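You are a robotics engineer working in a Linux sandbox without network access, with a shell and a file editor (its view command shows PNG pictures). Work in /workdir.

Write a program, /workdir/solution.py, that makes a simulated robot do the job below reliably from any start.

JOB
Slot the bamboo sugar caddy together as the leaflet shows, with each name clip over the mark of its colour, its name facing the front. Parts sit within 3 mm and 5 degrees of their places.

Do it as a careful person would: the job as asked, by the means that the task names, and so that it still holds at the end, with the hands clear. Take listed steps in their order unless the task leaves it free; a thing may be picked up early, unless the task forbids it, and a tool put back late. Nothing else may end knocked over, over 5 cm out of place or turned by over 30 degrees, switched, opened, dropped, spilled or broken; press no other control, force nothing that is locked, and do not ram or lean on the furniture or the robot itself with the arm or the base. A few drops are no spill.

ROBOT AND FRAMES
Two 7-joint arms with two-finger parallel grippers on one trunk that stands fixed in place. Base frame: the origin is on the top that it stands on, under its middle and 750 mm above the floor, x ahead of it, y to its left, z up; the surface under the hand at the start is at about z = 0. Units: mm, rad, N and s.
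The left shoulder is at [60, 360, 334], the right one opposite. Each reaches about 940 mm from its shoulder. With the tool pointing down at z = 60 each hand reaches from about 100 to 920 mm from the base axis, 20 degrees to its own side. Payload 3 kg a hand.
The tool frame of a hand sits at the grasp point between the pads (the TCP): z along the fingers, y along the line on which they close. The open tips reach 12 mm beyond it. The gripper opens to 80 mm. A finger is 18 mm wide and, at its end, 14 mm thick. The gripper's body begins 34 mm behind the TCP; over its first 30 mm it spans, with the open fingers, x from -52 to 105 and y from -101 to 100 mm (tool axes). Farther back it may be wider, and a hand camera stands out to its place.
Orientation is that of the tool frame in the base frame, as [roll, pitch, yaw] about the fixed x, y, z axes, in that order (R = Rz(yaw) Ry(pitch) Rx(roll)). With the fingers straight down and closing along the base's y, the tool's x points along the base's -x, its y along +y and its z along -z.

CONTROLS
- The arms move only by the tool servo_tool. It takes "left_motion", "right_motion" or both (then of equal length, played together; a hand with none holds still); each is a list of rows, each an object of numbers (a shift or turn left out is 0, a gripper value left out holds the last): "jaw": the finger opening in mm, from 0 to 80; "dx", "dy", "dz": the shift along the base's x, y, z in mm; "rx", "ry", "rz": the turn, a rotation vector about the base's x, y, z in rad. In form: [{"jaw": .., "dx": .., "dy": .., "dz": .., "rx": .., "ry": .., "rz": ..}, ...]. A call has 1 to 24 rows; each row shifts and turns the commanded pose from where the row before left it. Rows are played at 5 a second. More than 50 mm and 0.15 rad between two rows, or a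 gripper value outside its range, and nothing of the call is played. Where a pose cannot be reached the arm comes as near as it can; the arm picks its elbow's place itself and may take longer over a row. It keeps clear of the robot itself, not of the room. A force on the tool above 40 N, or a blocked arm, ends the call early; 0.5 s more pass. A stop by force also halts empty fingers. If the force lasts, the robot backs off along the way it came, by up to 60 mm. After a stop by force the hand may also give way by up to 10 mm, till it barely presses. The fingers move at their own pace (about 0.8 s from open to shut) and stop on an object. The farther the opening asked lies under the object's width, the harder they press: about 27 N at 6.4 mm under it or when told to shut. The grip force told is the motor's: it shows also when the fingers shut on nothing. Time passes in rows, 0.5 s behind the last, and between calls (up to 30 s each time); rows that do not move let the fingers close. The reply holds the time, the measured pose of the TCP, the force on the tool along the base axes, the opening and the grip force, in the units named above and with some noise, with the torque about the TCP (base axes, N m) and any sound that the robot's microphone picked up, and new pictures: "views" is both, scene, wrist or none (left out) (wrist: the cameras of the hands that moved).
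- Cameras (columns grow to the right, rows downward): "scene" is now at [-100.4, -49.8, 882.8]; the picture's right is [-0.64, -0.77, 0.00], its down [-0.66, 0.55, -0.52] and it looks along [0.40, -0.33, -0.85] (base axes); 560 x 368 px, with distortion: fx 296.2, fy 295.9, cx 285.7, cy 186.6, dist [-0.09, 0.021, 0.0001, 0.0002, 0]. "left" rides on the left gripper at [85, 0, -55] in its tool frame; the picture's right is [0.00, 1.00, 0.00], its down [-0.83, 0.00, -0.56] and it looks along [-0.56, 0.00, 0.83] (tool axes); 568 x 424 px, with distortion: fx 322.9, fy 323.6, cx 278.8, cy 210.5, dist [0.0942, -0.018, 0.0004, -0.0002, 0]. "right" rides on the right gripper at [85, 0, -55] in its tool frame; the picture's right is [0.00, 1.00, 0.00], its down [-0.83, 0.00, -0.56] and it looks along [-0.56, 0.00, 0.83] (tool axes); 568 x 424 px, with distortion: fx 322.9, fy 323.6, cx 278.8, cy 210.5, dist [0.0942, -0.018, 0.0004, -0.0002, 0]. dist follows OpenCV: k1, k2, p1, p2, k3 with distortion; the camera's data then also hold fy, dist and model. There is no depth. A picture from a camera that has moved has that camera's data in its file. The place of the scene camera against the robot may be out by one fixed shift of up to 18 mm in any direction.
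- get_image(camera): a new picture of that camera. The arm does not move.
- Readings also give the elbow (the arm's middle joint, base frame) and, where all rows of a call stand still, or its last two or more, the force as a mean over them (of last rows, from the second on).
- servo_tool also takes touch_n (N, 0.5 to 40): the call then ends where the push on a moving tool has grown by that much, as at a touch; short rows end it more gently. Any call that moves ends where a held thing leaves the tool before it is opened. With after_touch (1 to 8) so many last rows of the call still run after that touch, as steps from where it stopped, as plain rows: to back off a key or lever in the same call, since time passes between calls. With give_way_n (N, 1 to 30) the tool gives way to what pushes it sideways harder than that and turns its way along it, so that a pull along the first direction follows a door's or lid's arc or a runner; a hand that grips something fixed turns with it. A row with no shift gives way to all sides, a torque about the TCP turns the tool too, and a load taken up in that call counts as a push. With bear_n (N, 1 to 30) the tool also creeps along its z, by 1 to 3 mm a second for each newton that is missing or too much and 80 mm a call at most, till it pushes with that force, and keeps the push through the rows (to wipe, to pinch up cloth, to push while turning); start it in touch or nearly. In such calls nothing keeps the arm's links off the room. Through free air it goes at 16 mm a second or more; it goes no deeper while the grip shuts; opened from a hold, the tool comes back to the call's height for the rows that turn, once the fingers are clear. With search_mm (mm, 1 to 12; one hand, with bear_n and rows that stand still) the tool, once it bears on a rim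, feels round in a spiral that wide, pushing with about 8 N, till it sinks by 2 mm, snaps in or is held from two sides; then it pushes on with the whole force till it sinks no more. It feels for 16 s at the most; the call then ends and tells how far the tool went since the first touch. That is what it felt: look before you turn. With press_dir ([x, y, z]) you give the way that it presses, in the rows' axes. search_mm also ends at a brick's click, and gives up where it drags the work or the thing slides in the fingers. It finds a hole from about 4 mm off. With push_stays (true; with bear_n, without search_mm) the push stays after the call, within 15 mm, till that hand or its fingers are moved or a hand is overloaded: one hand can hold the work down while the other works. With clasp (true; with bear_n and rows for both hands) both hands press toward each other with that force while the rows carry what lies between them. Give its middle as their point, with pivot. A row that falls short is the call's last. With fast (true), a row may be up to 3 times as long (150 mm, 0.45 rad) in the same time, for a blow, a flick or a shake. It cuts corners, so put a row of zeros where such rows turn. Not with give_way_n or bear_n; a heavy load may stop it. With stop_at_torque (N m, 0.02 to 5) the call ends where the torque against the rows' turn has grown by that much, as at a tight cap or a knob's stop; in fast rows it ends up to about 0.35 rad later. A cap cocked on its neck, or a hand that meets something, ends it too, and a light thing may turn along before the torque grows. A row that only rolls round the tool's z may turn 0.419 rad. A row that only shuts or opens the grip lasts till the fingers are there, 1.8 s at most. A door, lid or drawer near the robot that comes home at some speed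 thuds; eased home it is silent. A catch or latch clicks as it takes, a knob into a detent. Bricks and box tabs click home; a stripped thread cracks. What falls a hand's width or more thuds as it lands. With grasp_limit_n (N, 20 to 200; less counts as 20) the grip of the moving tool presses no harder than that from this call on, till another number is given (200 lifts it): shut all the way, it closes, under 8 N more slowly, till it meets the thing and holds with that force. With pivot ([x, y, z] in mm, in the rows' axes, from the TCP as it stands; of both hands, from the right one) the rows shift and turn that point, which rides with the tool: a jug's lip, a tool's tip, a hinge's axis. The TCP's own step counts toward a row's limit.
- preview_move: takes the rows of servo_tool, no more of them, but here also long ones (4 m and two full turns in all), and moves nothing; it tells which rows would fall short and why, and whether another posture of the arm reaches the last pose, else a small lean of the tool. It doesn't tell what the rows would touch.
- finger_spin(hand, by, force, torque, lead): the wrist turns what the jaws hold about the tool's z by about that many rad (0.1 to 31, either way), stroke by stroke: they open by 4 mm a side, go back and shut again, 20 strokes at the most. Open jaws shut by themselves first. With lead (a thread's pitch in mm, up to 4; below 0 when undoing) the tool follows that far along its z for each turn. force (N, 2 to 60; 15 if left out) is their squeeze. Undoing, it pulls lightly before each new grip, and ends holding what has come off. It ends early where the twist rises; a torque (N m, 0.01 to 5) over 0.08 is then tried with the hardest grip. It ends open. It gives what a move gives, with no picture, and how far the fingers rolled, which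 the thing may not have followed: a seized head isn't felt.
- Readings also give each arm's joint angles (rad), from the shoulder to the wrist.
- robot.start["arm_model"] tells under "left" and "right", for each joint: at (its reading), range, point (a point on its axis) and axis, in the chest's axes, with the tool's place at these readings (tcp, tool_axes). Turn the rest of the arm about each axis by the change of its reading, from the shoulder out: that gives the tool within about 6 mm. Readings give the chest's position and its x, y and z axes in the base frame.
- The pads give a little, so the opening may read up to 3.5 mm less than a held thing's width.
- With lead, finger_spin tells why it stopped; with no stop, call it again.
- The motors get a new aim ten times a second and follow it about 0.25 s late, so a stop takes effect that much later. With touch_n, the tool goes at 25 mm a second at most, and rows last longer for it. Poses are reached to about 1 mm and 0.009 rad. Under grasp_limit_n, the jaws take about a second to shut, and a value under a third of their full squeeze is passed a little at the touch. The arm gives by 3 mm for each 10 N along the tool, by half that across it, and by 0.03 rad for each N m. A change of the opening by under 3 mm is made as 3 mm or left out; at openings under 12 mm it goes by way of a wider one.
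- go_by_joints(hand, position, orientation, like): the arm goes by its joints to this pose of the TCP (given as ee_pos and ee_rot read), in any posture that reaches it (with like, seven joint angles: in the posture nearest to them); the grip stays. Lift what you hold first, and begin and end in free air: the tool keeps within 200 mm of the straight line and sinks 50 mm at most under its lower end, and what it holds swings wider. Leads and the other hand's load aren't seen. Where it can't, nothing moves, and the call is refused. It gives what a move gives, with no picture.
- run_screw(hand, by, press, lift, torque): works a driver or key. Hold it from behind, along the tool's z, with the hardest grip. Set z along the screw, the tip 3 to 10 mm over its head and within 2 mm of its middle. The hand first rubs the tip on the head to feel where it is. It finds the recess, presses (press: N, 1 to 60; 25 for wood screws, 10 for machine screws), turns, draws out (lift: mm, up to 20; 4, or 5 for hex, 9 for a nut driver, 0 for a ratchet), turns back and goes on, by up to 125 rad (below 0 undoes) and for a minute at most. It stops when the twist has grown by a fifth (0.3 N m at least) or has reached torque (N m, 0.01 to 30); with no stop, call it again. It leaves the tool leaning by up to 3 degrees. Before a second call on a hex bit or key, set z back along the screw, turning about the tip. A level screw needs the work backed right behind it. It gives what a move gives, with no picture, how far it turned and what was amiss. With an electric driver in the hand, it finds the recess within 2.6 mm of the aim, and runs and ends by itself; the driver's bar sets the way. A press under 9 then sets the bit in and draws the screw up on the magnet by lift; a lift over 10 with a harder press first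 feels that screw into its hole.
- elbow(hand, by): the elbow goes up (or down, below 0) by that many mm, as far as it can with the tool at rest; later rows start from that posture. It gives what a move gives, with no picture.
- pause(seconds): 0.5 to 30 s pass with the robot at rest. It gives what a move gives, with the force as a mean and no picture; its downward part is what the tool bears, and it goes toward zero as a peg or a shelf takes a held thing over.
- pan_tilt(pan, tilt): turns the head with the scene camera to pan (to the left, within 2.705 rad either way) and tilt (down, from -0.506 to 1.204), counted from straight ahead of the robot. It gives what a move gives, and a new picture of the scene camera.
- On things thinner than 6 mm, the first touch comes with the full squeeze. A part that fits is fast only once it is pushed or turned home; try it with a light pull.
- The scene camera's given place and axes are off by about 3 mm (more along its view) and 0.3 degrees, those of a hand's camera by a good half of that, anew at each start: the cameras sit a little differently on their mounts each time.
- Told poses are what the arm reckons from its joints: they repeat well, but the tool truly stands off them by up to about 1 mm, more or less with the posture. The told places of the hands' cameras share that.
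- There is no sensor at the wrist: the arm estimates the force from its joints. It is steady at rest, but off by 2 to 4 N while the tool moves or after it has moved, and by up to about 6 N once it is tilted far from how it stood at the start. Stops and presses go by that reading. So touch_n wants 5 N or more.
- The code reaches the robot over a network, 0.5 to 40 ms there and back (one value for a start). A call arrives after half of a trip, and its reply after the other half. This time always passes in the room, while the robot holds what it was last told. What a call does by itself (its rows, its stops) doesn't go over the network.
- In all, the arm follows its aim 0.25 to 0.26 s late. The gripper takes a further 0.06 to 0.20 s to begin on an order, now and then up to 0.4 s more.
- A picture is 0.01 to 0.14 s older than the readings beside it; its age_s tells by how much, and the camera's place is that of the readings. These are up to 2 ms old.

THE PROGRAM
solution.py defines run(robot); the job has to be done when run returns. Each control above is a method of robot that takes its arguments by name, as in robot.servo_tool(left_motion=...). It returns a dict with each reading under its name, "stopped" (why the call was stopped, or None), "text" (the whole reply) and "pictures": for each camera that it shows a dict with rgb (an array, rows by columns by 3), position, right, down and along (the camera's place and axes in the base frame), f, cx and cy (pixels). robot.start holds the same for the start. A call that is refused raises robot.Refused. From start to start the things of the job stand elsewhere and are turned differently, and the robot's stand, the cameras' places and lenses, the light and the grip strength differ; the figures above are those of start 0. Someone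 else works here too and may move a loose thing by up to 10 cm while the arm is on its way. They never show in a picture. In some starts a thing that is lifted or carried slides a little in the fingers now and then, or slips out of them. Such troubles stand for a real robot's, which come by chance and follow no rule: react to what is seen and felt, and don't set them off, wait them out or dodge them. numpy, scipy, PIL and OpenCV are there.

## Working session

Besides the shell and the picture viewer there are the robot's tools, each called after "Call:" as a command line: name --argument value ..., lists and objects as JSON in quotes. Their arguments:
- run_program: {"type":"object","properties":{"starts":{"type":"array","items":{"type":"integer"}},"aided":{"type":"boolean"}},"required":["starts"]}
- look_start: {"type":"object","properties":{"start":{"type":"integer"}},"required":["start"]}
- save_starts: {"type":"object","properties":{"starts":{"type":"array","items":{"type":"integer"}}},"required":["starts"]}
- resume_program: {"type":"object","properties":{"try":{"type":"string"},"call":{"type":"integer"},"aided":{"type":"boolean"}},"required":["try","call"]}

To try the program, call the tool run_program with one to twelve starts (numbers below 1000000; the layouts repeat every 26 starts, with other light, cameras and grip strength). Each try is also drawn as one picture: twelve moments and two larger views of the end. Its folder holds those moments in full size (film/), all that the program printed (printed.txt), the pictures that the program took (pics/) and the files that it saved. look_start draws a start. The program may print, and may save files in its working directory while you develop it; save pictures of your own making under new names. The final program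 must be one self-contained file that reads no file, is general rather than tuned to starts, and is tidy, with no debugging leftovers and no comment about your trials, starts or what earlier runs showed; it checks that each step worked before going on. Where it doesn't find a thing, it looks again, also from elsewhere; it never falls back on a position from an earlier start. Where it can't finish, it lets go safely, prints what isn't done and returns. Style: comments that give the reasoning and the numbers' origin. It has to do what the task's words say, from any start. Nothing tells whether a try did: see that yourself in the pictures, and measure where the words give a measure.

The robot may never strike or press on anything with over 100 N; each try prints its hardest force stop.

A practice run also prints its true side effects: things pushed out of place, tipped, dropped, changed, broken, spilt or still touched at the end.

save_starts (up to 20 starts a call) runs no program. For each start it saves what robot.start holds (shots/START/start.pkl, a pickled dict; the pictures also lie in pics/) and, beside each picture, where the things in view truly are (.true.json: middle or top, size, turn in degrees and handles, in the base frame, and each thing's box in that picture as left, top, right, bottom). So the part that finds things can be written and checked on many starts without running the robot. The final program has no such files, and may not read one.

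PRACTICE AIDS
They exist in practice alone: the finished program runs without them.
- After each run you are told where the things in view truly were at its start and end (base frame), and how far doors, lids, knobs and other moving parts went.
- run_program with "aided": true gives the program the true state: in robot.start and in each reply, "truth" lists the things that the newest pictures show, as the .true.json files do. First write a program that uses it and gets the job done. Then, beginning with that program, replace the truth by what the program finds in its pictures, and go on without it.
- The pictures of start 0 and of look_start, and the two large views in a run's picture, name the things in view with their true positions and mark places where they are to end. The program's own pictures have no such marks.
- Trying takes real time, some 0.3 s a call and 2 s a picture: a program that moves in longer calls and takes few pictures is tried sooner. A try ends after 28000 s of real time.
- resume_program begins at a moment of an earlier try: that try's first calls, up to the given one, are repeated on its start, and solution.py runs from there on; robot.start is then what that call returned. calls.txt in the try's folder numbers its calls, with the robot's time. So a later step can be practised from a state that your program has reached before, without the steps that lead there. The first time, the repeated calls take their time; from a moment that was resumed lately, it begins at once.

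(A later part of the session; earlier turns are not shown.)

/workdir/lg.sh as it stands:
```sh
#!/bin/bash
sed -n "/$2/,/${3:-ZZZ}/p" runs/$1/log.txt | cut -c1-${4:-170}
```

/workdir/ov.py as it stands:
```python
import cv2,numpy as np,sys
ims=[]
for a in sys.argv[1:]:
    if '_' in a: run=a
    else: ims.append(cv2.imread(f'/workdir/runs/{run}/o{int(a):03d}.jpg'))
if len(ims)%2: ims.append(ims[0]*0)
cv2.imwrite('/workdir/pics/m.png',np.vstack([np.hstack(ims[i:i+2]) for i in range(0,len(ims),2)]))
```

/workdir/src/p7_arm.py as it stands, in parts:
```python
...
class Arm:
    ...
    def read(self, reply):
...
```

Call:
run_program --starts '[64,40,43,44,46,47,48,49,50,51,42,29]'

```text
start 64: the program ran to its end; ended at 617 s after 390 calls; force stops 0; side effects: none; picture: runs/018_start64/film.png
truly, at the start (base frame, mm): caddy base middle [363.0, -469.0, 84.0], turned 88.0 degrees; stepped fin middle [362.0, -804.0, 71.0], turned 178.0 degrees; stepped fin middle [364.0, -739.0, 71.0], turned 178.0 degrees; stepped fin middle [366.0, -674.0, 71.0], turned 178.0 degrees; low cross wall middle [517.0, -184.0, 38.0], turned 88.0 degrees; middle cross wall middle [367.0, -179.0, 51.0], turned 88.0 degrees; high cross wall middle [287.0, -177.0, 63.0], turned 88.0 degrees; header sign middle [447.0, -182.0, 40.0], turned 88.0 degrees; name clip middle [528.0, -459.0, 39.0], turned 88.0 degrees; name clip middle [524.0, -599.0, 39.0], turned 88.0 degrees; name clip middle [530.0, -389.0, 39.0], turned 88.0 degrees; name clip middle [526.0, -529.0, 39.0], turned 88.0 degrees; leaflet middle [23.0, -708.0, 133.0], turned 86.0 degrees; fin holder middle [364.0, -739.0, 17.0], turned 88.0 degrees; wall holder middle [402.0, -180.0, 17.0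], turned 88.0 degrees; long grey board middle [393.0, -470.0, 4.0], turned 88.0 degrees
truly, at the end (base frame, mm): caddy base middle [363.0, -469.0, 84.0], turned 88.0 degrees; stepped fin middle [361.0, -527.0, 69.0], turned 179.0 degrees; stepped fin middle [363.0, -469.0, 69.0], turned 179.0 degrees; stepped fin middle [365.0, -411.0, 69.0], turned 179.0 degrees; low cross wall middle [445.0, -472.0, 49.0], turned 88.0 degrees; middle cross wall middle [363.0, -469.0, 62.0], turned -91.0 degrees; high cross wall middle [281.0, -468.0, 74.0], turned -92.0 degrees; header sign middle [281.0, -467.0, 152.0], turned -92.0 degrees; name clip middle [443.0, -560.0, 65.0], turned 88.0 degrees; name clip middle [444.0, -501.0, 65.0], turned 88.0 degrees; name clip middle [446.0, -443.0, 65.0], turned 89.0 degrees; name clip middle [447.0, -385.0, 65.0], turned 88.0 degrees; clip rail middle [527.0, -494.0, 28.0], turned 88.0 degrees; long grey board middle [393.0, -470.0, 4.0], turned 88.0 degrees; fin holder middle [363.0, -739.0, 17.0], turned 88.0 degrees; wall holder middle [402.0, -180.0, 17.0], turned 88.0 degrees
All parts were seen in their places.
calls 390 t 617.1 cpu 139

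start 40: the program ran to its end; ended at 602 s after 386 calls; force stops 0; side effects: none; picture: runs/018_start40/film.png
truly, at the start (base frame, mm): caddy base middle [379.0, -517.0, 84.0], turned 91.0 degrees; stepped fin middle [393.0, -852.0, 71.0], turned -179.0 degrees; stepped fin middle [392.0, -787.0, 71.0], turned -179.0 degrees; stepped fin middle [391.0, -722.0, 71.0], turned -179.0 degrees; low cross wall middle [520.0, -225.0, 38.0], turned 91.0 degrees; middle cross wall middle [370.0, -227.0, 51.0], turned 91.0 degrees; high cross wall middle [290.0, -228.0, 63.0], turned 91.0 degrees; header sign middle [450.0, -226.0, 40.0], turned 91.0 degrees; name clip middle [543.0, -500.0, 39.0], turned 91.0 degrees; name clip middle [545.0, -640.0, 39.0], turned 91.0 degrees; name clip middle [543.0, -430.0, 39.0], turned 91.0 degrees; name clip middle [544.0, -570.0, 39.0], turned 91.0 degrees; long grey board middle [409.0, -517.0, 4.0], turned 91.0 degrees; wall holder middle [405.0, -227.0, 17.0], turned 91.0 degrees; clip rail middle [544.0, -535.0, 28.0], turned 91.0 degrees
truly, at the end (base frame, mm): caddy base middle [379.0, -517.0, 84.0], turned 91.0 degrees; stepped fin middle [380.0, -575.0, 69.0], turned -179.0 degrees; stepped fin middle [379.0, -517.0, 69.0], turned -179.0 degrees; stepped fin middle [378.0, -459.0, 69.0], turned -179.0 degrees; low cross wall middle [461.0, -516.0, 49.0], turned 91.0 degrees; middle cross wall middle [379.0, -517.0, 62.0], turned -89.0 degrees; high cross wall middle [297.0, -518.0, 74.0], turned -89.0 degrees; header sign middle [297.0, -519.0, 152.0], turned -89.0 degrees; name clip middle [462.0, -603.0, 65.0], turned 91.0 degrees; name clip middle [461.0, -545.0, 65.0], turned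 91.0 degrees; name clip middle [460.0, -489.0, 65.0], turned 91.0 degrees; name clip middle [459.0, -430.0, 65.0], turned 91.0 degrees; clip rail middle [543.0, -535.0, 28.0], turned 91.0 degrees; long grey board middle [409.0, -517.0, 4.0], turned 91.0 degrees; fin holder middle [392.0, -787.0, 17.0], turned 91.0 degrees; wall holder middle [405.0, -227.0, 17.0], turned 91.0 degrees
All parts were seen in their places.
calls 386 t 601.5 cpu 134

start 43: the program ran to its end; ended at 636 s after 397 calls; force stops 0; side effects: none; picture: runs/018_start43/film.png
truly, at the start (base frame, mm): caddy base middle [373.0, -495.0, 84.0], turned 91.0 degrees; stepped fin middle [386.0, -765.0, 71.0], turned -179.0 degrees; stepped fin middle [385.0, -700.0, 71.0], turned -179.0 degrees; low cross wall middle [516.0, -204.0, 38.0], turned 91.0 degrees; middle cross wall middle [366.0, -205.0, 51.0], turned 91.0 degrees; high cross wall middle [286.0, -206.0, 63.0], turned 91.0 degrees; header sign middle [446.0, -205.0, 40.0], turned 91.0 degrees; name clip middle [538.0, -479.0, 39.0], turned 91.0 degrees; name clip middle [540.0, -619.0, 39.0], turned 91.0 degrees; name clip middle [538.0, -409.0, 39.0], turned 91.0 degrees; name clip middle [539.0, -549.0, 39.0], turned 91.0 degrees; long grey board middle [403.0, -495.0, 4.0], turned 91.0 degrees; clip rail middle [539.0, -514.0, 28.0], turned 91.0 degrees; fin holder middle [386.0, -765.0, 17.0], turned 91.0 degrees; wall holder middle [401.0, -205.0, 17.0], turned 91.0 degrees; leaflet middle [68.0, -687.0, 133.0], turned 96.0 degrees
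truly, at the end (base frame, mm): caddy base middle [334.0, -472.0, 84.0], turned 93.0 degrees; stepped fin middle [337.0, -530.0, 69.0], turned -177.0 degrees; stepped fin middle [334.0, -472.0, 69.0], turned -177.0 degrees; stepped fin middle [331.0, -414.0, 69.0], turned -177.0 degrees; low cross wall middle [416.0, -468.0, 49.0], turned 93.0 degrees; middle cross wall middle [334.0, -472.0, 62.0], turned -88.0 degrees; high cross wall middle [252.0, -476.0, 74.0], turned -87.0 degrees; header sign middle [252.0, -476.0, 152.0], turned -87.0 degrees; name clip middle [420.0, -556.0, 65.0], turned 92.0 degrees; name clip middle [418.0, -497.0, 65.0], turned 93.0 degrees; name clip middle [415.0, -439.0, 65.0], turned 93.0 degrees; name clip middle [413.0, -382.0, 65.0], turned 92.0 degrees; clip rail middle [538.0, -514.0, 28.0], turned 91.0 degrees; long grey board middle [403.0, -495.0, 4.0], turned 91.0 degrees; wall holder middle [400.0, -205.0, 17.0], turned 91.0 degrees; fin holder middle [386.0, -765.0, 17.0], turned 91.0 degrees
All parts were seen in their places.
calls 397 t 635.7 cpu 143

start 44: the program ran to its end; ended at 618 s after 392 calls; force stops 0; side effects: none; picture: runs/018_start44/film.png
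truly, at the start (base frame, mm): caddy base middle [326.0, -486.0, 84.0], turned 90.0 degrees; stepped fin middle [337.0, -756.0, 71.0], turned -180.0 degrees; stepped fin middle [336.0, -691.0, 71.0], turned -180.0 degrees; low cross wall middle [469.0, -195.0, 38.0], turned 90.0 degrees; middle cross wall middle [319.0, -196.0, 51.0], turned 90.0 degrees; high cross wall middle [239.0, -196.0, 63.0], turned 90.0 degrees; header sign middle [399.0, -196.0, 40.0], turned 90.0 degrees; name clip middle [490.0, -470.0, 39.0], turned 90.0 degrees; name clip middle [491.0, -610.0, 39.0], turned 90.0 degrees; name clip middle [490.0, -400.0, 39.0], turned 90.0 degrees; name clip middle [491.0, -540.0, 39.0], turned 90.0 degrees; clip rail middle [491.0, -505.0, 28.0], turned 90.0 degrees; long grey board middle [356.0, -486.0, 4.0], turned 90.0 degrees; wall holder middle [354.0, -196.0, 17.0], turned 90.0 degrees
truly, at the end (base frame, mm): caddy base middle [326.0, -486.0, 84.0], turned 90.0 degrees; stepped fin middle [326.0, -544.0, 69.0], turned -179.0 degrees; stepped fin middle [326.0, -486.0, 69.0], turned -179.0 degrees; stepped fin middle [326.0, -428.0, 69.0], turned -179.0 degrees; low cross wall middle [408.0, -485.0, 49.0], turned 90.0 degrees; middle cross wall middle [326.0, -486.0, 62.0], turned -90.0 degrees; high cross wall middle [244.0, -487.0, 74.0], turned -89.0 degrees; header sign middle [244.0, -487.0, 152.0], turned -90.0 degrees; name clip middle [408.0, -573.0, 65.0], turned 90.0 degrees; name clip middle [408.0, -514.0, 65.0], turned 91.0 degrees; name clip middle [408.0, -457.0, 65.0], turned 91.0 degrees; name clip middle [407.0, -399.0, 65.0], turned 90.0 degrees; clip rail middle [491.0, -505.0, 28.0], turned 90.0 degrees; long grey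 board middle [356.0, -486.0, 4.0], turned 90.0 degrees; fin holder middle [337.0, -755.0, 17.0], turned 90.0 degrees; wall holder middle [354.0, -196.0, 17.0], turned 90.0 degrees
All parts were seen in their places.
calls 392 t 617.9 cpu 141

start 46: the program ran to its end; ended at 627 s after 389 calls; force stops 0; side effects: none; picture: runs/018_start46/film.png
truly, at the start (base frame, mm): caddy base middle [340.0, -413.0, 84.0], turned 91.0 degrees; stepped fin middle [357.0, -748.0, 71.0], turned -179.0 degrees; stepped fin middle [355.0, -683.0, 71.0], turned -179.0 degrees; stepped fin middle [354.0, -618.0, 71.0], turned -179.0 degrees; low cross wall middle [478.0, -120.0, 38.0], turned 91.0 degrees; middle cross wall middle [328.0, -123.0, 51.0], turned 91.0 degrees; high cross wall middle [248.0, -125.0, 63.0], turned 91.0 degrees; header sign middle [408.0, -122.0, 40.0], turned 91.0 degrees; name clip middle [504.0, -395.0, 39.0], turned 91.0 degrees; name clip middle [507.0, -535.0, 39.0], turned 91.0 degrees; name clip middle [503.0, -325.0, 39.0], turned 91.0 degrees; name clip middle [506.0, -465.0, 39.0], turned 91.0 degrees; long grey board middle [369.0, -412.0, 4.0], turned 91.0 degrees; clip rail middle [505.0, -430.0, 28.0], turned 91.0 degrees; wall holder middle [363.0, -123.0, 17.0], turned 91.0 degrees; fin holder middle [355.0, -683.0, 17.0], turned 91.0 degrees
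truly, at the end (base frame, mm): caddy base middle [340.0, -413.0, 84.0], turned 91.0 degrees; stepped fin middle [341.0, -471.0, 69.0], turned -179.0 degrees; stepped fin middle [340.0, -413.0, 69.0], turned -179.0 degrees; stepped fin middle [339.0, -355.0, 69.0], turned -179.0 degrees; low cross wall middle [422.0, -411.0, 49.0], turned 92.0 degrees; middle cross wall middle [340.0, -413.0, 62.0], turned -89.0 degrees; high cross wall middle [258.0, -415.0, 74.0], turned -89.0 degrees; header sign middle [258.0, -415.0, 152.0], turned -89.0 degrees; name clip middle [424.0, -499.0, 65.0], turned 91.0 degrees; name clip middle [423.0, -441.0, 65.0], turned 92.0 degrees; name clip middle [421.0, -383.0, 65.0], turned 92.0 degrees; name clip middle [420.0, -325.0, 65.0], turned 92.0 degrees; clip rail middle [505.0, -430.0, 28.0], turned 91.0 degrees; long grey board middle [370.0, -412.0, 4.0], turned 91.0 degrees; fin holder middle [355.0, -683.0, 17.0], turned 91.0 degrees; wall holder middle [363.0, -123.0, 17.0], turned 91.0 degrees
All parts were seen in their places.
calls 389 t 627.2 cpu 147

start 47: the program ran to its end; ended at 628 s after 389 calls; force stops 0; side effects: none; picture: runs/018_start47/film.png
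truly, at the start (base frame, mm): caddy base middle [313.0, -456.0, 84.0], turned 89.0 degrees; stepped fin middle [315.0, -791.0, 71.0], turned 179.0 degrees; stepped fin middle [317.0, -726.0, 71.0], turned 179.0 degrees; stepped fin middle [318.0, -661.0, 71.0], turned 179.0 degrees; low cross wall middle [465.0, -169.0, 38.0], turned 89.0 degrees; middle cross wall middle [315.0, -166.0, 51.0], turned 89.0 degrees; high cross wall middle [235.0, -164.0, 63.0], turned 89.0 degrees; header sign middle [395.0, -168.0, 40.0], turned 89.0 degrees; name clip middle [479.0, -445.0, 39.0], turned 89.0 degrees; name clip middle [475.0, -585.0, 39.0], turned 89.0 degrees; name clip middle [480.0, -375.0, 39.0], turned 89.0 degrees; name clip middle [477.0, -515.0, 39.0], turned 89.0 degrees; fin holder middle [317.0, -726.0, 17.0], turned 89.0 degrees; leaflet middle [-28.0, -700.0, 133.0], turned 92.0 degrees; wall holder middle [350.0, -166.0, 17.0], turned 89.0 degrees; long grey board middle [343.0, -456.0, 4.0], turned 89.0 degrees
truly, at the end (base frame, mm): caddy base middle [313.0, -456.0, 84.0], turned 89.0 degrees; stepped fin middle [312.0, -514.0, 69.0], turned 179.0 degrees; stepped fin middle [314.0, -456.0, 69.0], turned 178.0 degrees; stepped fin middle [315.0, -398.0, 69.0], turned 179.0 degrees; low cross wall middle [396.0, -457.0, 49.0], turned 89.0 degrees; middle cross wall middle [314.0, -456.0, 62.0], turned -92.0 degrees; high cross wall middle [231.0, -454.0, 74.0], turned -91.0 degrees; header sign middle [232.0, -454.0, 152.0], turned -91.0 degrees; name clip middle [394.0, -545.0, 65.0], turned 88.0 degrees; name clip middle [395.0, -487.0, 65.0], turned 88.0 degrees; name clip middle [397.0, -429.0, 65.0], turned 89.0 degrees; name clip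 middle [398.0, -371.0, 65.0], turned 89.0 degrees; clip rail middle [478.0, -480.0, 28.0], turned 88.0 degrees; long grey board middle [343.0, -456.0, 4.0], turned 89.0 degrees; fin holder middle [317.0, -726.0, 17.0], turned 89.0 degrees; wall holder middle [350.0, -166.0, 17.0], turned 89.0 degrees
All parts were seen in their places.
calls 389 t 628.3 cpu 147

start 48: the program ran to its end; ended at 647 s after 388 calls; force stops 0; side effects: none; picture: runs/018_start48/film.png
truly, at the start (base frame, mm): caddy base middle [328.0, -429.0, 84.0], turned 89.0 degrees; stepped fin middle [332.0, -764.0, 71.0], turned 179.0 degrees; stepped fin middle [333.0, -699.0, 71.0], turned 179.0 degrees; stepped fin middle [334.0, -634.0, 71.0], turned 179.0 degrees; low cross wall middle [478.0, -142.0, 38.0], turned 89.0 degrees; middle cross wall middle [328.0, -139.0, 51.0], turned 89.0 degrees; high cross wall middle [248.0, -137.0, 63.0], turned 89.0 degrees; header sign middle [408.0, -140.0, 40.0], turned 89.0 degrees; name clip middle [493.0, -417.0, 39.0], turned 89.0 degrees; name clip middle [490.0, -557.0, 39.0], turned 89.0 degrees; name clip middle [494.0, -347.0, 39.0], turned 89.0 degrees; name clip middle [492.0, -487.0, 39.0], turned 89.0 degrees; long grey board middle [358.0, -429.0, 4.0], turned 89.0 degrees; clip rail middle [492.0, -452.0, 28.0], turned 89.0 degrees; fin holder middle [333.0, -699.0, 17.0], turned 89.0 degrees; wall holder middle [363.0, -140.0, 17.0], turned 89.0 degrees
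truly, at the end (base frame, mm): caddy base middle [328.0, -429.0, 84.0], turned 89.0 degrees; stepped fin middle [327.0, -487.0, 69.0], turned 179.0 degrees; stepped fin middle [328.0, -429.0, 69.0], turned 179.0 degrees; stepped fin middle [329.0, -371.0, 69.0], turned 179.0 degrees; low cross wall middle [410.0, -431.0, 49.0], turned 89.0 degrees; middle cross wall middle [327.0, -429.0, 62.0], turned -91.0 degrees; high cross wall middle [245.0, -428.0, 74.0], turned -91.0 degrees; header sign middle [245.0, -428.0, 152.0], turned -91.0 degrees; name clip middle [408.0, -518.0, 65.0], turned 89.0 degrees; name clip middle [409.0, -461.0, 65.0], turned 89.0 degrees; name clip middle [410.0, -402.0, 65.0], turned 89.0 degrees; name clip middle [411.0, -344.0, 65.0], turned 89.0 degrees; clip rail middle [492.0, -452.0, 28.0], turned 89.0 degrees; long grey board middle [358.0, -430.0, 4.0], turned 89.0 degrees; fin holder middle [333.0, -699.0, 17.0], turned 89.0 degrees; wall holder middle [363.0, -140.0, 17.0], turned 89.0 degrees
All parts were seen in their places.
calls 388 t 646.5 cpu 149

start 49: the program ran to its end; ended at 630 s after 400 calls; force stops 0; side effects: none; picture: runs/018_start49/film.png
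truly, at the start (base frame, mm): caddy base middle [382.0, -460.0, 84.0], turned 92.0 degrees; stepped fin middle [402.0, -795.0, 71.0], turned -178.0 degrees; stepped fin middle [400.0, -730.0, 71.0], turned -178.0 degrees; stepped fin middle [398.0, -665.0, 71.0], turned -178.0 degrees; low cross wall middle [517.0, -166.0, 38.0], turned 92.0 degrees; middle cross wall middle [367.0, -171.0, 51.0], turned 92.0 degrees; high cross wall middle [287.0, -173.0, 63.0], turned 92.0 degrees; header sign middle [447.0, -168.0, 40.0], turned 92.0 degrees; name clip middle [546.0, -440.0, 39.0], turned 92.0 degrees; name clip middle [550.0, -580.0, 39.0], turned 92.0 degrees; name clip middle [544.0, -370.0, 39.0], turned 92.0 degrees; name clip middle [548.0, -510.0, 39.0], turned 92.0 degrees; leaflet middle [108.0, -711.0, 133.0], turned 91.0 degrees; fin holder middle [400.0, -730.0, 17.0], turned 92.0 degrees; wall holder middle [402.0, -169.0, 17.0], turned 92.0 degrees
truly, at the end (base frame, mm): caddy base middle [382.0, -460.0, 84.0], turned 92.0 degrees; stepped fin middle [384.0, -518.0, 69.0], turned -178.0 degrees; stepped fin middle [382.0, -460.0, 69.0], turned -178.0 degrees; stepped fin middle [380.0, -402.0, 69.0], turned -178.0 degrees; low cross wall middle [464.0, -458.0, 49.0], turned 92.0 degrees; middle cross wall middle [382.0, -460.0, 62.0], turned -88.0 degrees; high cross wall middle [300.0, -463.0, 74.0], turned -88.0 degrees; header sign middle [300.0, -463.0, 152.0], turned -88.0 degrees; name clip middle [467.0, -544.0, 65.0], turned 92.0 degrees; name clip middle [465.0, -487.0, 65.0], turned 92.0 degrees; name clip middle [463.0, -429.0, 65.0], turned 92.0 degrees; name clip middle [460.0, -372.0, 65.0], turned 92.0 degrees; clip rail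 middle [546.0, -475.0, 28.0], turned 92.0 degrees; long grey board middle [412.0, -459.0, 4.0], turned 92.0 degrees; fin holder middle [400.0, -729.0, 17.0], turned 92.0 degrees; wall holder middle [402.0, -170.0, 17.0], turned 92.0 degrees
All parts were seen in their places.
calls 400 t 629.7 cpu 139

start 50: the program ran to its end; ended at 652 s after 390 calls; force stops 0; side effects: none; picture: runs/018_start50/film.png
truly, at the start (base frame, mm): caddy base middle [318.0, -420.0, 84.0], turned 90.0 degrees; stepped fin middle [328.0, -755.0, 71.0], turned -180.0 degrees; stepped fin middle [328.0, -690.0, 71.0], turned -180.0 degrees; stepped fin middle [328.0, -625.0, 71.0], turned -180.0 degrees; low cross wall middle [462.0, -130.0, 38.0], turned 90.0 degrees; middle cross wall middle [312.0, -130.0, 51.0], turned 90.0 degrees; high cross wall middle [232.0, -130.0, 63.0], turned 90.0 degrees; header sign middle [392.0, -130.0, 40.0], turned 90.0 degrees; name clip middle [483.0, -405.0, 39.0], turned 90.0 degrees; name clip middle [483.0, -545.0, 39.0], turned 90.0 degrees; name clip middle [482.0, -335.0, 39.0], turned 90.0 degrees; name clip middle [483.0, -475.0, 39.0], turned 90.0 degrees; long grey board middle [348.0, -420.0, 4.0], turned 90.0 degrees; clip rail middle [483.0, -440.0, 28.0], turned 90.0 degrees; fin holder middle [328.0, -690.0, 17.0], turned 90.0 degrees; wall holder middle [347.0, -130.0, 17.0], turned 90.0 degrees
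truly, at the end (base frame, mm): caddy base middle [318.0, -420.0, 84.0], turned 90.0 degrees; stepped fin middle [318.0, -478.0, 69.0], turned -180.0 degrees; stepped fin middle [318.0, -420.0, 69.0], turned -180.0 degrees; stepped fin middle [318.0, -362.0, 69.0], turned -180.0 degrees; low cross wall middle [400.0, -419.0, 49.0], turned 90.0 degrees; middle cross wall middle [318.0, -420.0, 62.0], turned -90.0 degrees; high cross wall middle [236.0, -420.0, 74.0], turned -90.0 degrees; header sign middle [236.0, -420.0, 152.0], turned -90.0 degrees; name clip middle [401.0, -507.0, 65.0], turned 90.0 degrees; name clip middle [401.0, -449.0, 65.0], turned 90.0 degrees; name clip middle [400.0, -391.0, 65.0], turned 90.0 degrees; name clip middle [400.0, -334.0, 65.0], turned 90.0 degrees; clip rail middle [481.0, -440.0, 28.0], turned 90.0 degrees; long grey board middle [348.0, -420.0, 4.0], turned 90.0 degrees; fin holder middle [328.0, -690.0, 17.0], turned 90.0 degrees; wall holder middle [347.0, -130.0, 17.0], turned 90.0 degrees
All parts were seen in their places.
calls 390 t 651.5 cpu 151

start 51: the program ran to its end; ended at 640 s after 387 calls; force stops 0; side effects: none; picture: runs/018_start51/film.png
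truly, at the start (base frame, mm): caddy base middle [328.0, -446.0, 84.0], turned 86.0 degrees; stepped fin middle [334.0, -770.0, 71.0], turned -179.0 degrees; stepped fin middle [333.0, -705.0, 71.0], turned -179.0 degrees; stepped fin middle [331.0, -640.0, 71.0], turned -179.0 degrees; low cross wall middle [456.0, -143.0, 38.0], turned 91.0 degrees; middle cross wall middle [306.0, -146.0, 51.0], turned 91.0 degrees; high cross wall middle [226.0, -147.0, 63.0], turned 91.0 degrees; header sign middle [386.0, -144.0, 40.0], turned 91.0 degrees; name clip middle [482.0, -417.0, 39.0], turned 91.0 degrees; name clip middle [485.0, -557.0, 39.0], turned 91.0 degrees; name clip middle [480.0, -347.0, 39.0], turned 91.0 degrees; name clip middle [483.0, -487.0, 39.0], turned 91.0 degrees; clip rail middle [483.0, -452.0, 28.0], turned 91.0 degrees; long grey board middle [347.0, -435.0, 4.0], turned 91.0 degrees; fin holder middle [333.0, -705.0, 17.0], turned 91.0 degrees; wall holder middle [341.0, -145.0, 17.0], turned 91.0 degrees
truly, at the end (base frame, mm): caddy base middle [328.0, -446.0, 84.0], turned 86.0 degrees; stepped fin middle [324.0, -505.0, 69.0], turned 176.0 degrees; stepped fin middle [328.0, -447.0, 69.0], turned 176.0 degrees; stepped fin middle [332.0, -389.0, 69.0], turned 176.0 degrees; low cross wall middle [409.0, -452.0, 49.0], turned 86.0 degrees; middle cross wall middle [328.0, -447.0, 62.0], turned -93.0 degrees; high cross wall middle [247.0, -442.0, 74.0], turned -94.0 degrees; header sign middle [246.0, -442.0, 152.0], turned -94.0 degrees; name clip middle [404.0, -539.0, 65.0], turned 87.0 degrees; name clip middle [407.0, -482.0, 65.0], turned 86.0 degrees; name clip middle [411.0, -424.0, 65.0], turned 86.0 degrees; name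 clip middle [415.0, -366.0, 65.0], turned 86.0 degrees; clip rail middle [480.0, -452.0, 28.0], turned 91.0 degrees; long grey board middle [347.0, -435.0, 4.0], turned 91.0 degrees; fin holder middle [332.0, -705.0, 17.0], turned 91.0 degrees; wall holder middle [341.0, -145.0, 17.0], turned 91.0 degrees
All parts were seen in their places.
calls 387 t 639.8 cpu 148

start 42: the program ran to its end; ended at 612 s after 387 calls; force stops 0; side effects: none; picture: runs/018_start42/film.png
truly, at the start (base frame, mm): caddy base middle [392.0, -457.0, 84.0], turned 92.0 degrees; stepped fin middle [411.0, -792.0, 71.0], turned -178.0 degrees; stepped fin middle [410.0, -727.0, 71.0], turned -178.0 degrees; stepped fin middle [408.0, -662.0, 71.0], turned -178.0 degrees; low cross wall middle [528.0, -163.0, 38.0], turned 92.0 degrees; middle cross wall middle [378.0, -168.0, 51.0], turned 92.0 degrees; high cross wall middle [299.0, -170.0, 63.0], turned 92.0 degrees; header sign middle [458.0, -165.0, 40.0], turned 92.0 degrees; name clip middle [556.0, -438.0, 39.0], turned 92.0 degrees; name clip middle [560.0, -578.0, 39.0], turned 92.0 degrees; name clip middle [554.0, -368.0, 39.0], turned 92.0 degrees; name clip middle [558.0, -508.0, 39.0], turned 92.0 degrees; long grey board middle [422.0, -456.0, 4.0], turned 92.0 degrees; wall holder middle [413.0, -167.0, 17.0], turned 92.0 degrees; clip rail middle [557.0, -473.0, 28.0], turned 92.0 degrees; fin holder middle [410.0, -727.0, 17.0], turned 92.0 degrees
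truly, at the end (base frame, mm): caddy base middle [392.0, -457.0, 84.0], turned 92.0 degrees; stepped fin middle [393.0, -515.0, 69.0], turned -178.0 degrees; stepped fin middle [392.0, -457.0, 69.0], turned -178.0 degrees; stepped fin middle [390.0, -399.0, 69.0], turned -178.0 degrees; low cross wall middle [474.0, -455.0, 49.0], turned 92.0 degrees; middle cross wall middle [392.0, -457.0, 62.0], turned -88.0 degrees; high cross wall middle [310.0, -460.0, 74.0], turned -88.0 degrees; header sign middle [310.0, -460.0, 152.0], turned -88.0 degrees; name clip middle [476.0, -543.0, 65.0], turned 92.0 degrees; name clip middle [474.0, -484.0, 65.0], turned 91.0 degrees; name clip middle [473.0, -427.0, 65.0], turned 92.0 degrees; name clip middle [471.0, -368.0, 65.0], turned 92.0 degrees; clip rail middle [558.0, -472.0, 28.0], turned 92.0 degrees; long grey board middle [422.0, -456.0, 4.0], turned 92.0 degrees; fin holder middle [410.0, -727.0, 17.0], turned 92.0 degrees; wall holder middle [413.0, -167.0, 17.0], turned 92.0 degrees
All parts were seen in their places.
calls 387 t 611.5 cpu 134

start 29: the program ran to its end; ended at 270 s after 154 calls; force stops 0; side effects: none; picture: runs/018_start29/film.png
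truly, at the start (base frame, mm): caddy base middle [314.0, -422.0, 84.0], turned 88.0 degrees; stepped fin middle [312.0, -758.0, 71.0], turned 178.0 degrees; stepped fin middle [315.0, -693.0, 71.0], turned 178.0 degrees; stepped fin middle [317.0, -628.0, 71.0], turned 178.0 degrees; low cross wall middle [469.0, -138.0, 38.0], turned 88.0 degrees; middle cross wall middle [319.0, -132.0, 51.0], turned 88.0 degrees; high cross wall middle [239.0, -130.0, 63.0], turned 88.0 degrees; header sign middle [399.0, -135.0, 40.0], turned 88.0 degrees; name clip middle [479.0, -413.0, 39.0], turned 88.0 degrees; name clip middle [474.0, -553.0, 39.0], turned 88.0 degrees; name clip middle [482.0, -343.0, 39.0], turned 88.0 degrees; name clip middle [477.0, -483.0, 39.0], turned 88.0 degrees; clip rail middle [478.0, -448.0, 28.0], turned 88.0 degrees; long grey board middle [344.0, -423.0, 4.0], turned 88.0 degrees; wall holder middle [354.0, -134.0, 17.0], turned 88.0 degrees; fin holder middle [315.0, -693.0, 17.0], turned 88.0 degrees
truly, at the end (base frame, mm): caddy base middle [314.0, -422.0, 84.0], turned 88.0 degrees; stepped fin middle [312.0, -481.0, 69.0], turned 178.0 degrees; stepped fin middle [314.0, -422.0, 69.0], turned 178.0 degrees; stepped fin middle [316.0, -364.0, 69.0], turned 178.0 degrees; low cross wall middle [469.0, -138.0, 38.0], turned 88.0 degrees; middle cross wall middle [319.0, -132.0, 51.0], turned 88.0 degrees; high cross wall middle [232.0, -420.0, 74.0], turned -92.0 degrees; header sign middle [399.0, -135.0, 40.0], turned 88.0 degrees; name clip middle [479.0, -413.0, 39.0], turned 88.0 degrees; name clip middle [474.0, -553.0, 39.0], turned 88.0 degrees; name clip middle [482.0, -343.0, 39.0], turned 88.0 degrees; name clip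 middle [477.0, -483.0, 39.0], turned 88.0 degrees; long grey board middle [344.0, -423.0, 4.0], turned 88.0 degrees; fin holder middle [315.0, -692.0, 17.0], turned 88.0 degrees; clip rail middle [478.0, -448.0, 28.0], turned 88.0 degrees; leaflet middle [-34.0, -710.0, 133.0], turned 92.0 degrees
The job is broken off: the hand cannot reach it or its place
Not in place: high cross wall, middle cross wall, low cross wall, header sign, name clip, name clip, name clip, name clip.
calls 154 t 269.6 cpu 91
```

```bash
cd /workdir && ./lg.sh 018_start29 "plan high" "ZZZ" 170 | tail -42; grep -c TROUBLE runs/018_*/log.txt | tr '\n' ' '; grep -h "TROUBLE\|REFUSED\|ENTER False\|SOUND" runs/018_*/log.txt | sort | uniq -c
```

```text
 view 43 right call 128 t 222.0
   track high cross wall [0. -0.1 -0.7 0. 0.1 -0.2] 0.51 [0.51] 
  move [240.6 -86.2 384.8] err [-0.1 -0.4 0.1] [0. 0. 0.] F [-0.1 1.7 0.3] [0.09, 0.16, -0.06] w 4.8
  swing right [284.4 3.9 442.5] [1.21, -0.08, -0.07, 1.85, -0.23, 1.89, -0.36] dq 0.02 w 4.8
  swing right [336.3 -466.7 395. ] [-1.86, -0.95, 0.83, 2.38, 0.76, 2.17, -0.03] dq 0.04 w 4.8
  swing right [231. -463.5 281.5] [-1.86, -1.25, 0.83, 2.83, 0.76, 2.02, -0.03] dq 0.05 w 4.8
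  swing left [594.3 -267.5 330.7] [0.54, 0.77, 0.33, 1.18, 0.68, 0.9, -3.02] dq 0.01 w 79.9
 view 44 right call 136 t 238.8
   fit caddy base [0.2 -0.2 0.1 0. 0. -0.1] 0.66of896 agr 0.64 [314.5 -422.6 8.8] -2.0 
   fit high cross wall [0. 0.3 0. 0. 0. 0. ] 0.89of46 
 view 45 left call 137 t 238.8
   fit camera [0.2 1.3 -0.5 -2.5 -5.3 2.1] 0.61 of 1425
   track high cross wall [-0.1 -0.1 0.4 -0.1 -0.4 0. ] 0.78 [0.87, 0.77] 
  move [230.7 -465.5 264.2] err [-0.3 0.3 0.3] [0. 0. -0.2] F [3.2 -1.3 0. ] [-0.13, 0.35, 0.3] w 4.8
 view 46 right call 139 t 241.8
   fit caddy base [-0.1 -0.3 0.1 0. 0. 0. ] 0.67of883 agr 0.65 [314.4 -422.8 9. ] -2.0 
   fit high cross wall [0. -0.1 0. 0. 0. 0. ] 0.79of48 
 view 47 left call 140 t 241.8
   fit camera [0.4 0.7 -0.1 -3.4 -5.3 2. ] 0.61 of 1424
   track high cross wall [0. -0.1 0.4 0. 0.3 -0.1] 0.74 [0.75, 0.73] 
  move [230.7 -465.3 261.1] err [0.4 -0.4 0. ] [0.1 -0.2 0. ] F [2.1 -1.8 0.1] [-0.04, 0.18, 0.2] w 4.8
  move [230.7 -465.3 253.1] 15 err [0.5 -0.4 0.2] [0.1 -0.2 0. ] F [3.3 -2. -0.3] [0.03, 0.32, 0.26] w 4.8
  move [230.6 -467.7 253.1] 15 err [0.3 -0.5 0.2] [0.1 -0.2 0. ] F [4.1 -0.8 -0.4] [-0.09, 0.44, 0.26] w 4.8
  move [230.7 -464.3 249.7] 15 err [-0.2 -0.4 0.5] [0.1 0.1 -0.1] F [3.2 -2.5 -0.7] [0.07, 0.28, 0.24] w 4.8
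  move [230.8 -463.1 247.7] 15 err [0.2 -0.7 0.3] [0.1 0.1 -0.1] F [2.5 -2.6 -0.3] [-0.03, 0.28, 0.17] w 4.8
 view 48 left call 146 t 250.0
   fit camera [0.4 0.3 -0.1 -4.3 -5.3 2. ] 0.63 of 1414
   track high cross wall [-0.2 -0.6 -0.1 0. 0.1 -0.1] 0.72 [0.72] 
  move [230.7 -463.1 150.7] 15 err [-0.3 -0.7 -0.5] [0.1 0.1 -0.1] F [3.1 0.1 -0.4] [-0.14, 0.3, 0.28] w 4.8
  ENTER True
  grip 14.8 14.6 F [3. 0.1 0.3]
  move [230.7 -463.1 190.7] err [-0.3 -0.8 -0.1] [0.1 0.1 -0.1] F [2.4 -0.2 -1. ] [0.05, 0.13, 0.0] w 14.6
 view 49 right call 151 t 259.9
   fit caddy base [0.4 0.1 0. 0. 0. 0.1] 0.72of904 agr 0.68 [314.8 -422.7 8.9] -1.9 
 view 50 left call 152 t 259.9
   fit camera [-0.2 0.8 -0.8 -2.8 -4.2 0.2] 0.61 of 1450
   track high cross wall [2.9 0. -0.3 0. 0.5 0. ] 0.64 [0.79, 0.65] off 4.1
  move [230.7 -463.1 200.2] err [-0.4 -0.6 -1. ] [0.1 0.1 -0.1] F [4.2 -2.5 -2.5] [0.28, 0.24, 0.1] w 14.6
  TROUBLE it does not slide home
== plan none high cross wall
== let_go
  move [230.7 -463.1 250.2] err [-0.3 -0.8 -0.7] [0.1 0.1 -0.1] F [4.5 -1.3 -1.4] [0.14, 0.52, 0.19] w 14.6
runs/018_start29/log.txt:1 runs/018_start40/log.txt:0 runs/018_start42/log.txt:0 runs/018_start43/log.txt:1 runs/018_start44/log.txt:0 runs/018_start46/log.txt:0 runs/018_start47/log.txt:0 runs/018_start48/log.txt:0 runs/018_start49/log.txt:1 runs/018_start50/log.txt:0 runs/018_start51/log.txt:0 runs/018_start64/log.txt:0       1   TROUBLE it does not slide home
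      1   TROUBLE it slips from the fingers
      1   TROUBLE the caddy base is not where it was
```

```bash
cd /workdir && python3 ov.py 018_start29 49 50; grep -h " off " runs/018_*/log.txt runs/01[67]_*/log.txt | awk '{n=$2" "$3; o=$NF; if(o>1.2) print n, $0}' | cut -c1-130 | awk '{$1="";$2=""; print}' | sort | head -70
```

```text
  track high cross wall [-1.2 0.1 -0.3 0.1 0. 0.1] 0.62 [0.92, 0.51] T [1. -0.3 0.7] tilt 0/0.0 off 1.3
  track high cross wall [0.9 0.1 -0.3 0.1 0.1 -0.2] 0.65 [0.89, 0.55] T [-1.4 0.3 0.5] tilt 0/-0.1 off 1.3
  track high cross wall [0.9 0.2 -0.4 0.1 0.1 0. ] 0.66 [0.9, 0.56] T [-1. 0.9 0. ] tilt 0/-0.1 off 1.3
  track high cross wall [2.9 0. -0.3 0. 0.5 0. ] 0.64 [0.79, 0.65] off 4.1
  track low cross wall [0.9 0. -0.9 0.1 0. -0.1] 0.75 [0.97, 0.58] T [-0.6 1. 0.5] tilt 0/-0.0 off 1.3
  track low cross wall [1.1 0.1 -1.1 0. 0. 0. ] 0.75 [0.97, 0.58] T [-1.1 1.7 1. ] tilt 0/-0.0 off 1.7
  track name clip [-1.3 -0.1 -0.2 0. 0. 0. ] 0.77 [0.77] off 1.3
  track name clip [-1.3 0.1 -0.1 0.1 0. 0. ] 0.70 [0.7] T [-0.6 0.3 0. ] tilt 0/-0.0 off 1.3
  track name clip [-1.4 0. 0.1 0. 0. 0. ] 0.88 [0.88] off 1.4
  track name clip [-1.4 0. 0.2 -0.2 0. 0. ] 0.74 [0.84, 0.58] off 1.4
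  track name clip [-1.5 -0.2 0. -0.1 0. -0.1] 0.75 [0.9, 0.53] off 1.5
  track name clip [-1.5 0. 0.4 0.1 0. 0. ] 0.65 [0.87, 0.4] T [0. 0.2 -0.2] tilt 0/-0.0 off 1.6
  track name clip [-1.6 -0.1 0.2 0.1 0.1 -0.1] 0.76 [0.84, 0.65] T [0.8 0.1 -0.7] tilt 0/-0.1 off 1.7
  track name clip [-1.6 0.2 0.1 -0.3 0.1 0. ] 0.70 [0.84, 0.54] off 1.6
  track name clip [1.4 -0.1 -0.1 0. 0. 0. ] 0.84 [0.84] T [-0.4 0.8 -0.1] tilt 0/0.0 off 1.4
```

View /workdir/pics/m.png

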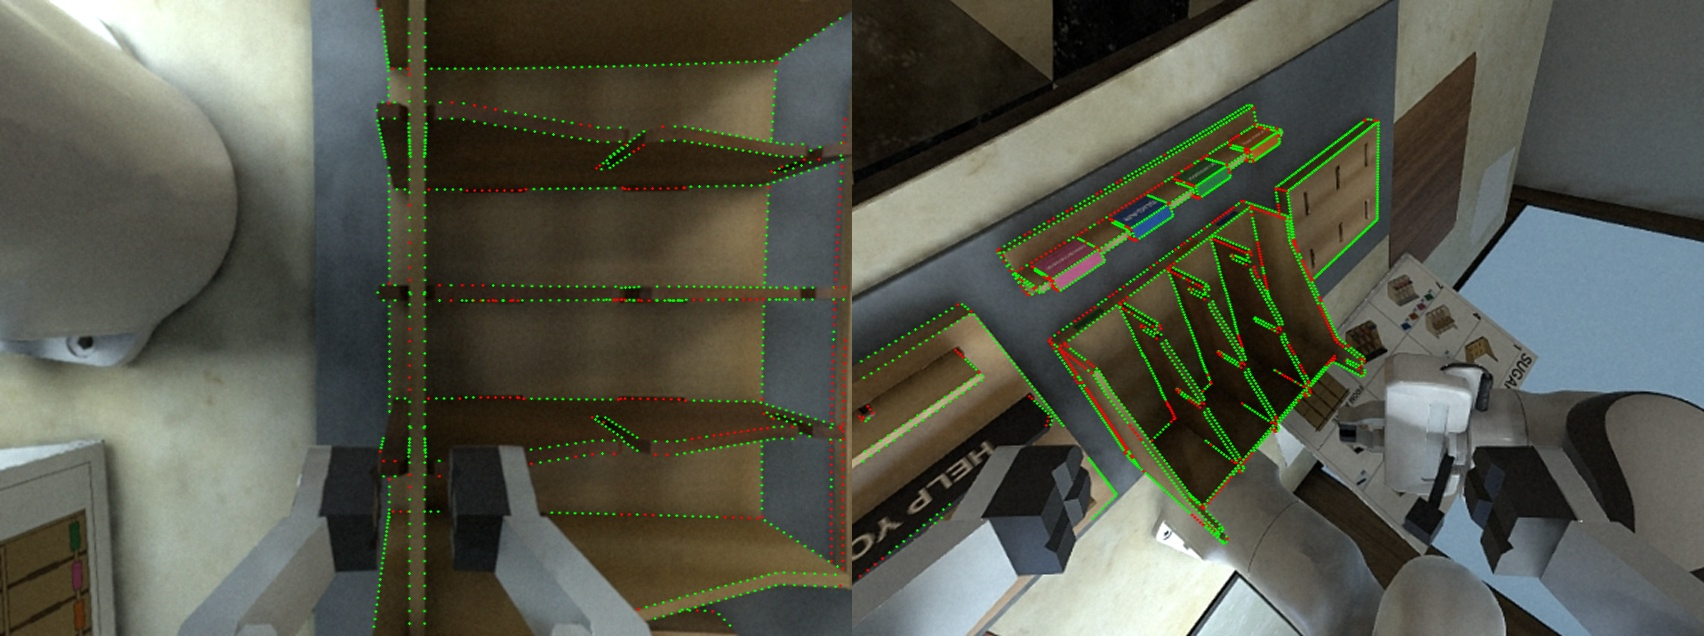

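```bash
cd /workdir && cat > margins.py <<'E'
import re,sys,glob,collections,numpy as np
D=collections.defaultdict(list)
for f in sorted(sum([glob.glob(f'runs/{p}*/log.txt') for p in sys.argv[1:]],[])):
    L=open(f).read().split('\n'); run=f.split('/')[1]; held=False
    for i,l in enumerate(L):
        if m:=re.match(r'  grip (\S+) (\S+)',l): held=float(m[1])==0
        if m:=re.match(r'   fit (.*?) \[(.*?)\] (\S+?)of(\d+).* agr (\S+)',l):
            v=np.array(m[2].split(),float); D['agr '+m[1]].append((float(m[5]),run,i))
        if m:=re.match(r'   track (.*?) \[(.*?)\] (\S+)',l):
            n=re.sub(r' \d','',m[1]); k='seat ' if ' off ' in l else 'held ' if held else 'hold '
            D[k+n].append((float(m[3]),run,i))
            if k=='seat ' and 'clip' not in n:
                v=np.array(m[2].split(),float); D['-dz '+n].append((-round(abs(v[2])+abs(v[4])*2,1),run,i))
        if m:=re.match(r'   search (.*?) \[.*\] \S+ (\S+)',l): D['search '+m[1]].append((float(m[2]),run,i))
    P=[float(l.split()[-1]) for l in L if l.startswith('   patch')]
    if len(P)>=8: D['letter'].append((min(P[0:8:2]),run,0))
    C=[l for l in L if l.startswith('   clips')]
    if C: D['order '+' '.join(re.findall(r'-?\d+',C[-1]))].append((1,run,0))
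for k in sorted(D):
    v=sorted(D[k]); print(f'{k:28s} n{len(v):4d} med {v[len(v)//2][0]}',' '.join(f'{a}@{r[9:]}:{i}' for a,r,i in v[:4]))
E
python3 margins.py 017 018
```

```text
-dz fin                      n  42 med -0.1 -0.6@11:192 -0.5@11:139 -0.5@19:159 -0.5@29:188
-dz header sign              n  13 med -0.2 -0.7@11:400 -0.4@46:399 -0.4@51:419 -0.3@19:438
-dz high cross wall          n  14 med -0.1 -1.3@29:241 -0.6@11:245 -0.6@46:238 -0.5@50:245
-dz low cross wall           n  13 med -0.3 -1.2@19:386 -1.1@11:349 -0.4@40:354 -0.4@64:357
-dz middle cross wall        n  13 med -0.3 -0.6@19:335 -0.6@42:304 -0.5@49:296 -0.5@64:303
agr caddy base               n 498 med 0.65 0.07@43:55 0.47@11:115 0.47@50:545 0.49@50:561
agr clip rail                n 149 med 0.67 0.0@11:674 0.46@11:581 0.48@11:423 0.48@11:566
agr fin holder               n 100 med 0.77 0.61@50:30 0.62@11:30 0.63@44:30 0.64@43:30
agr wall holder              n 122 med 0.75 0.5@11:306 0.5@11:358 0.5@40:362 0.5@42:363
held fin                     n 170 med 0.74 0.48@19:150 0.5@19:135 0.52@19:219 0.54@51:76
held header sign             n  52 med 0.81 0.7@42:398 0.71@19:429 0.71@49:414 0.71@64:392
held high cross wall         n  56 med 0.7 0.51@29:206 0.51@43:223 0.54@11:228 0.56@11:221
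held low cross wall          n  53 med 0.73 0.52@49:313 0.6@11:340 0.61@42:346 0.61@50:314
held middle cross wall       n  52 med 0.7 0.54@49:261 0.57@11:289 0.59@48:262 0.59@50:262
held name clip               n 158 med 0.72 0.58@42:548 0.58@44:601 0.59@42:446 0.59@50:448
hold fin                     n  43 med 0.82 0.71@29:146 0.73@43:164 0.73@49:94 0.74@49:148
hold header sign             n  13 med 0.78 0.66@11:360 0.67@51:375 0.68@43:373 0.69@46:354
hold high cross wall         n  14 med 0.83 0.76@29:199 0.76@48:201 0.79@43:216 0.8@40:205
hold low cross wall          n  14 med 0.83 0.8@49:306 0.8@49:327 0.81@47:306 0.82@50:307
hold middle cross wall       n  13 med 0.81 0.74@48:255 0.74@50:255 0.76@40:260 0.77@43:268
hold name clip               n  59 med 0.86 0.75@11:442 0.76@46:468 0.77@19:588 0.78@44:480
letter                       n  14 med 0.26 0.18@51:0 0.23@11:0 0.23@43:0 0.24@46:0
order 0 -29 0 87 0 -87 0 29  n  10 med 1 1@11:0 1@42:0 1@44:0 1@46:0
order 180 29 180 -87 180 87 180 -29 n   3 med 1 1@19:0 1@40:0 1@43:0
search caddy base            n  15 med 0.67 0.62@48:8 0.64@46:8 0.65@44:8 0.65@50:8
search clip rail             n  15 med 0.64 0.57@44:11 0.58@43:11 0.61@11:11 0.61@46:11
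search fin holder            n  14 med 0.69 0.64@48:10 0.65@11:10 0.65@50:10 0.66@44:10
search wall holder           n  14 med 0.76 0.69@44:9 0.72@43:9 0.73@46:9 0.73@48:9
seat fin                     n  42 med 0.7 0.55@19:87 0.59@19:159 0.6@29:188 0.61@11:84
seat header sign             n  13 med 0.78 0.75@19:438 0.76@42:408 0.76@44:409 0.76@49:424
seat high cross wall         n  14 med 0.67 0.62@19:281 0.62@51:256 0.64@29:241 0.65@47:242
seat low cross wall          n  13 med 0.79 0.74@42:355 0.75@11:349 0.75@49:369 0.77@19:386
seat middle cross wall       n  13 med 0.8 0.78@11:298 0.78@42:304 0.78@47:294 0.79@46:291
seat name clip               n 104 med 0.75 0.63@50:462 0.64@42:569 0.64@43:522 0.64@44:572
```

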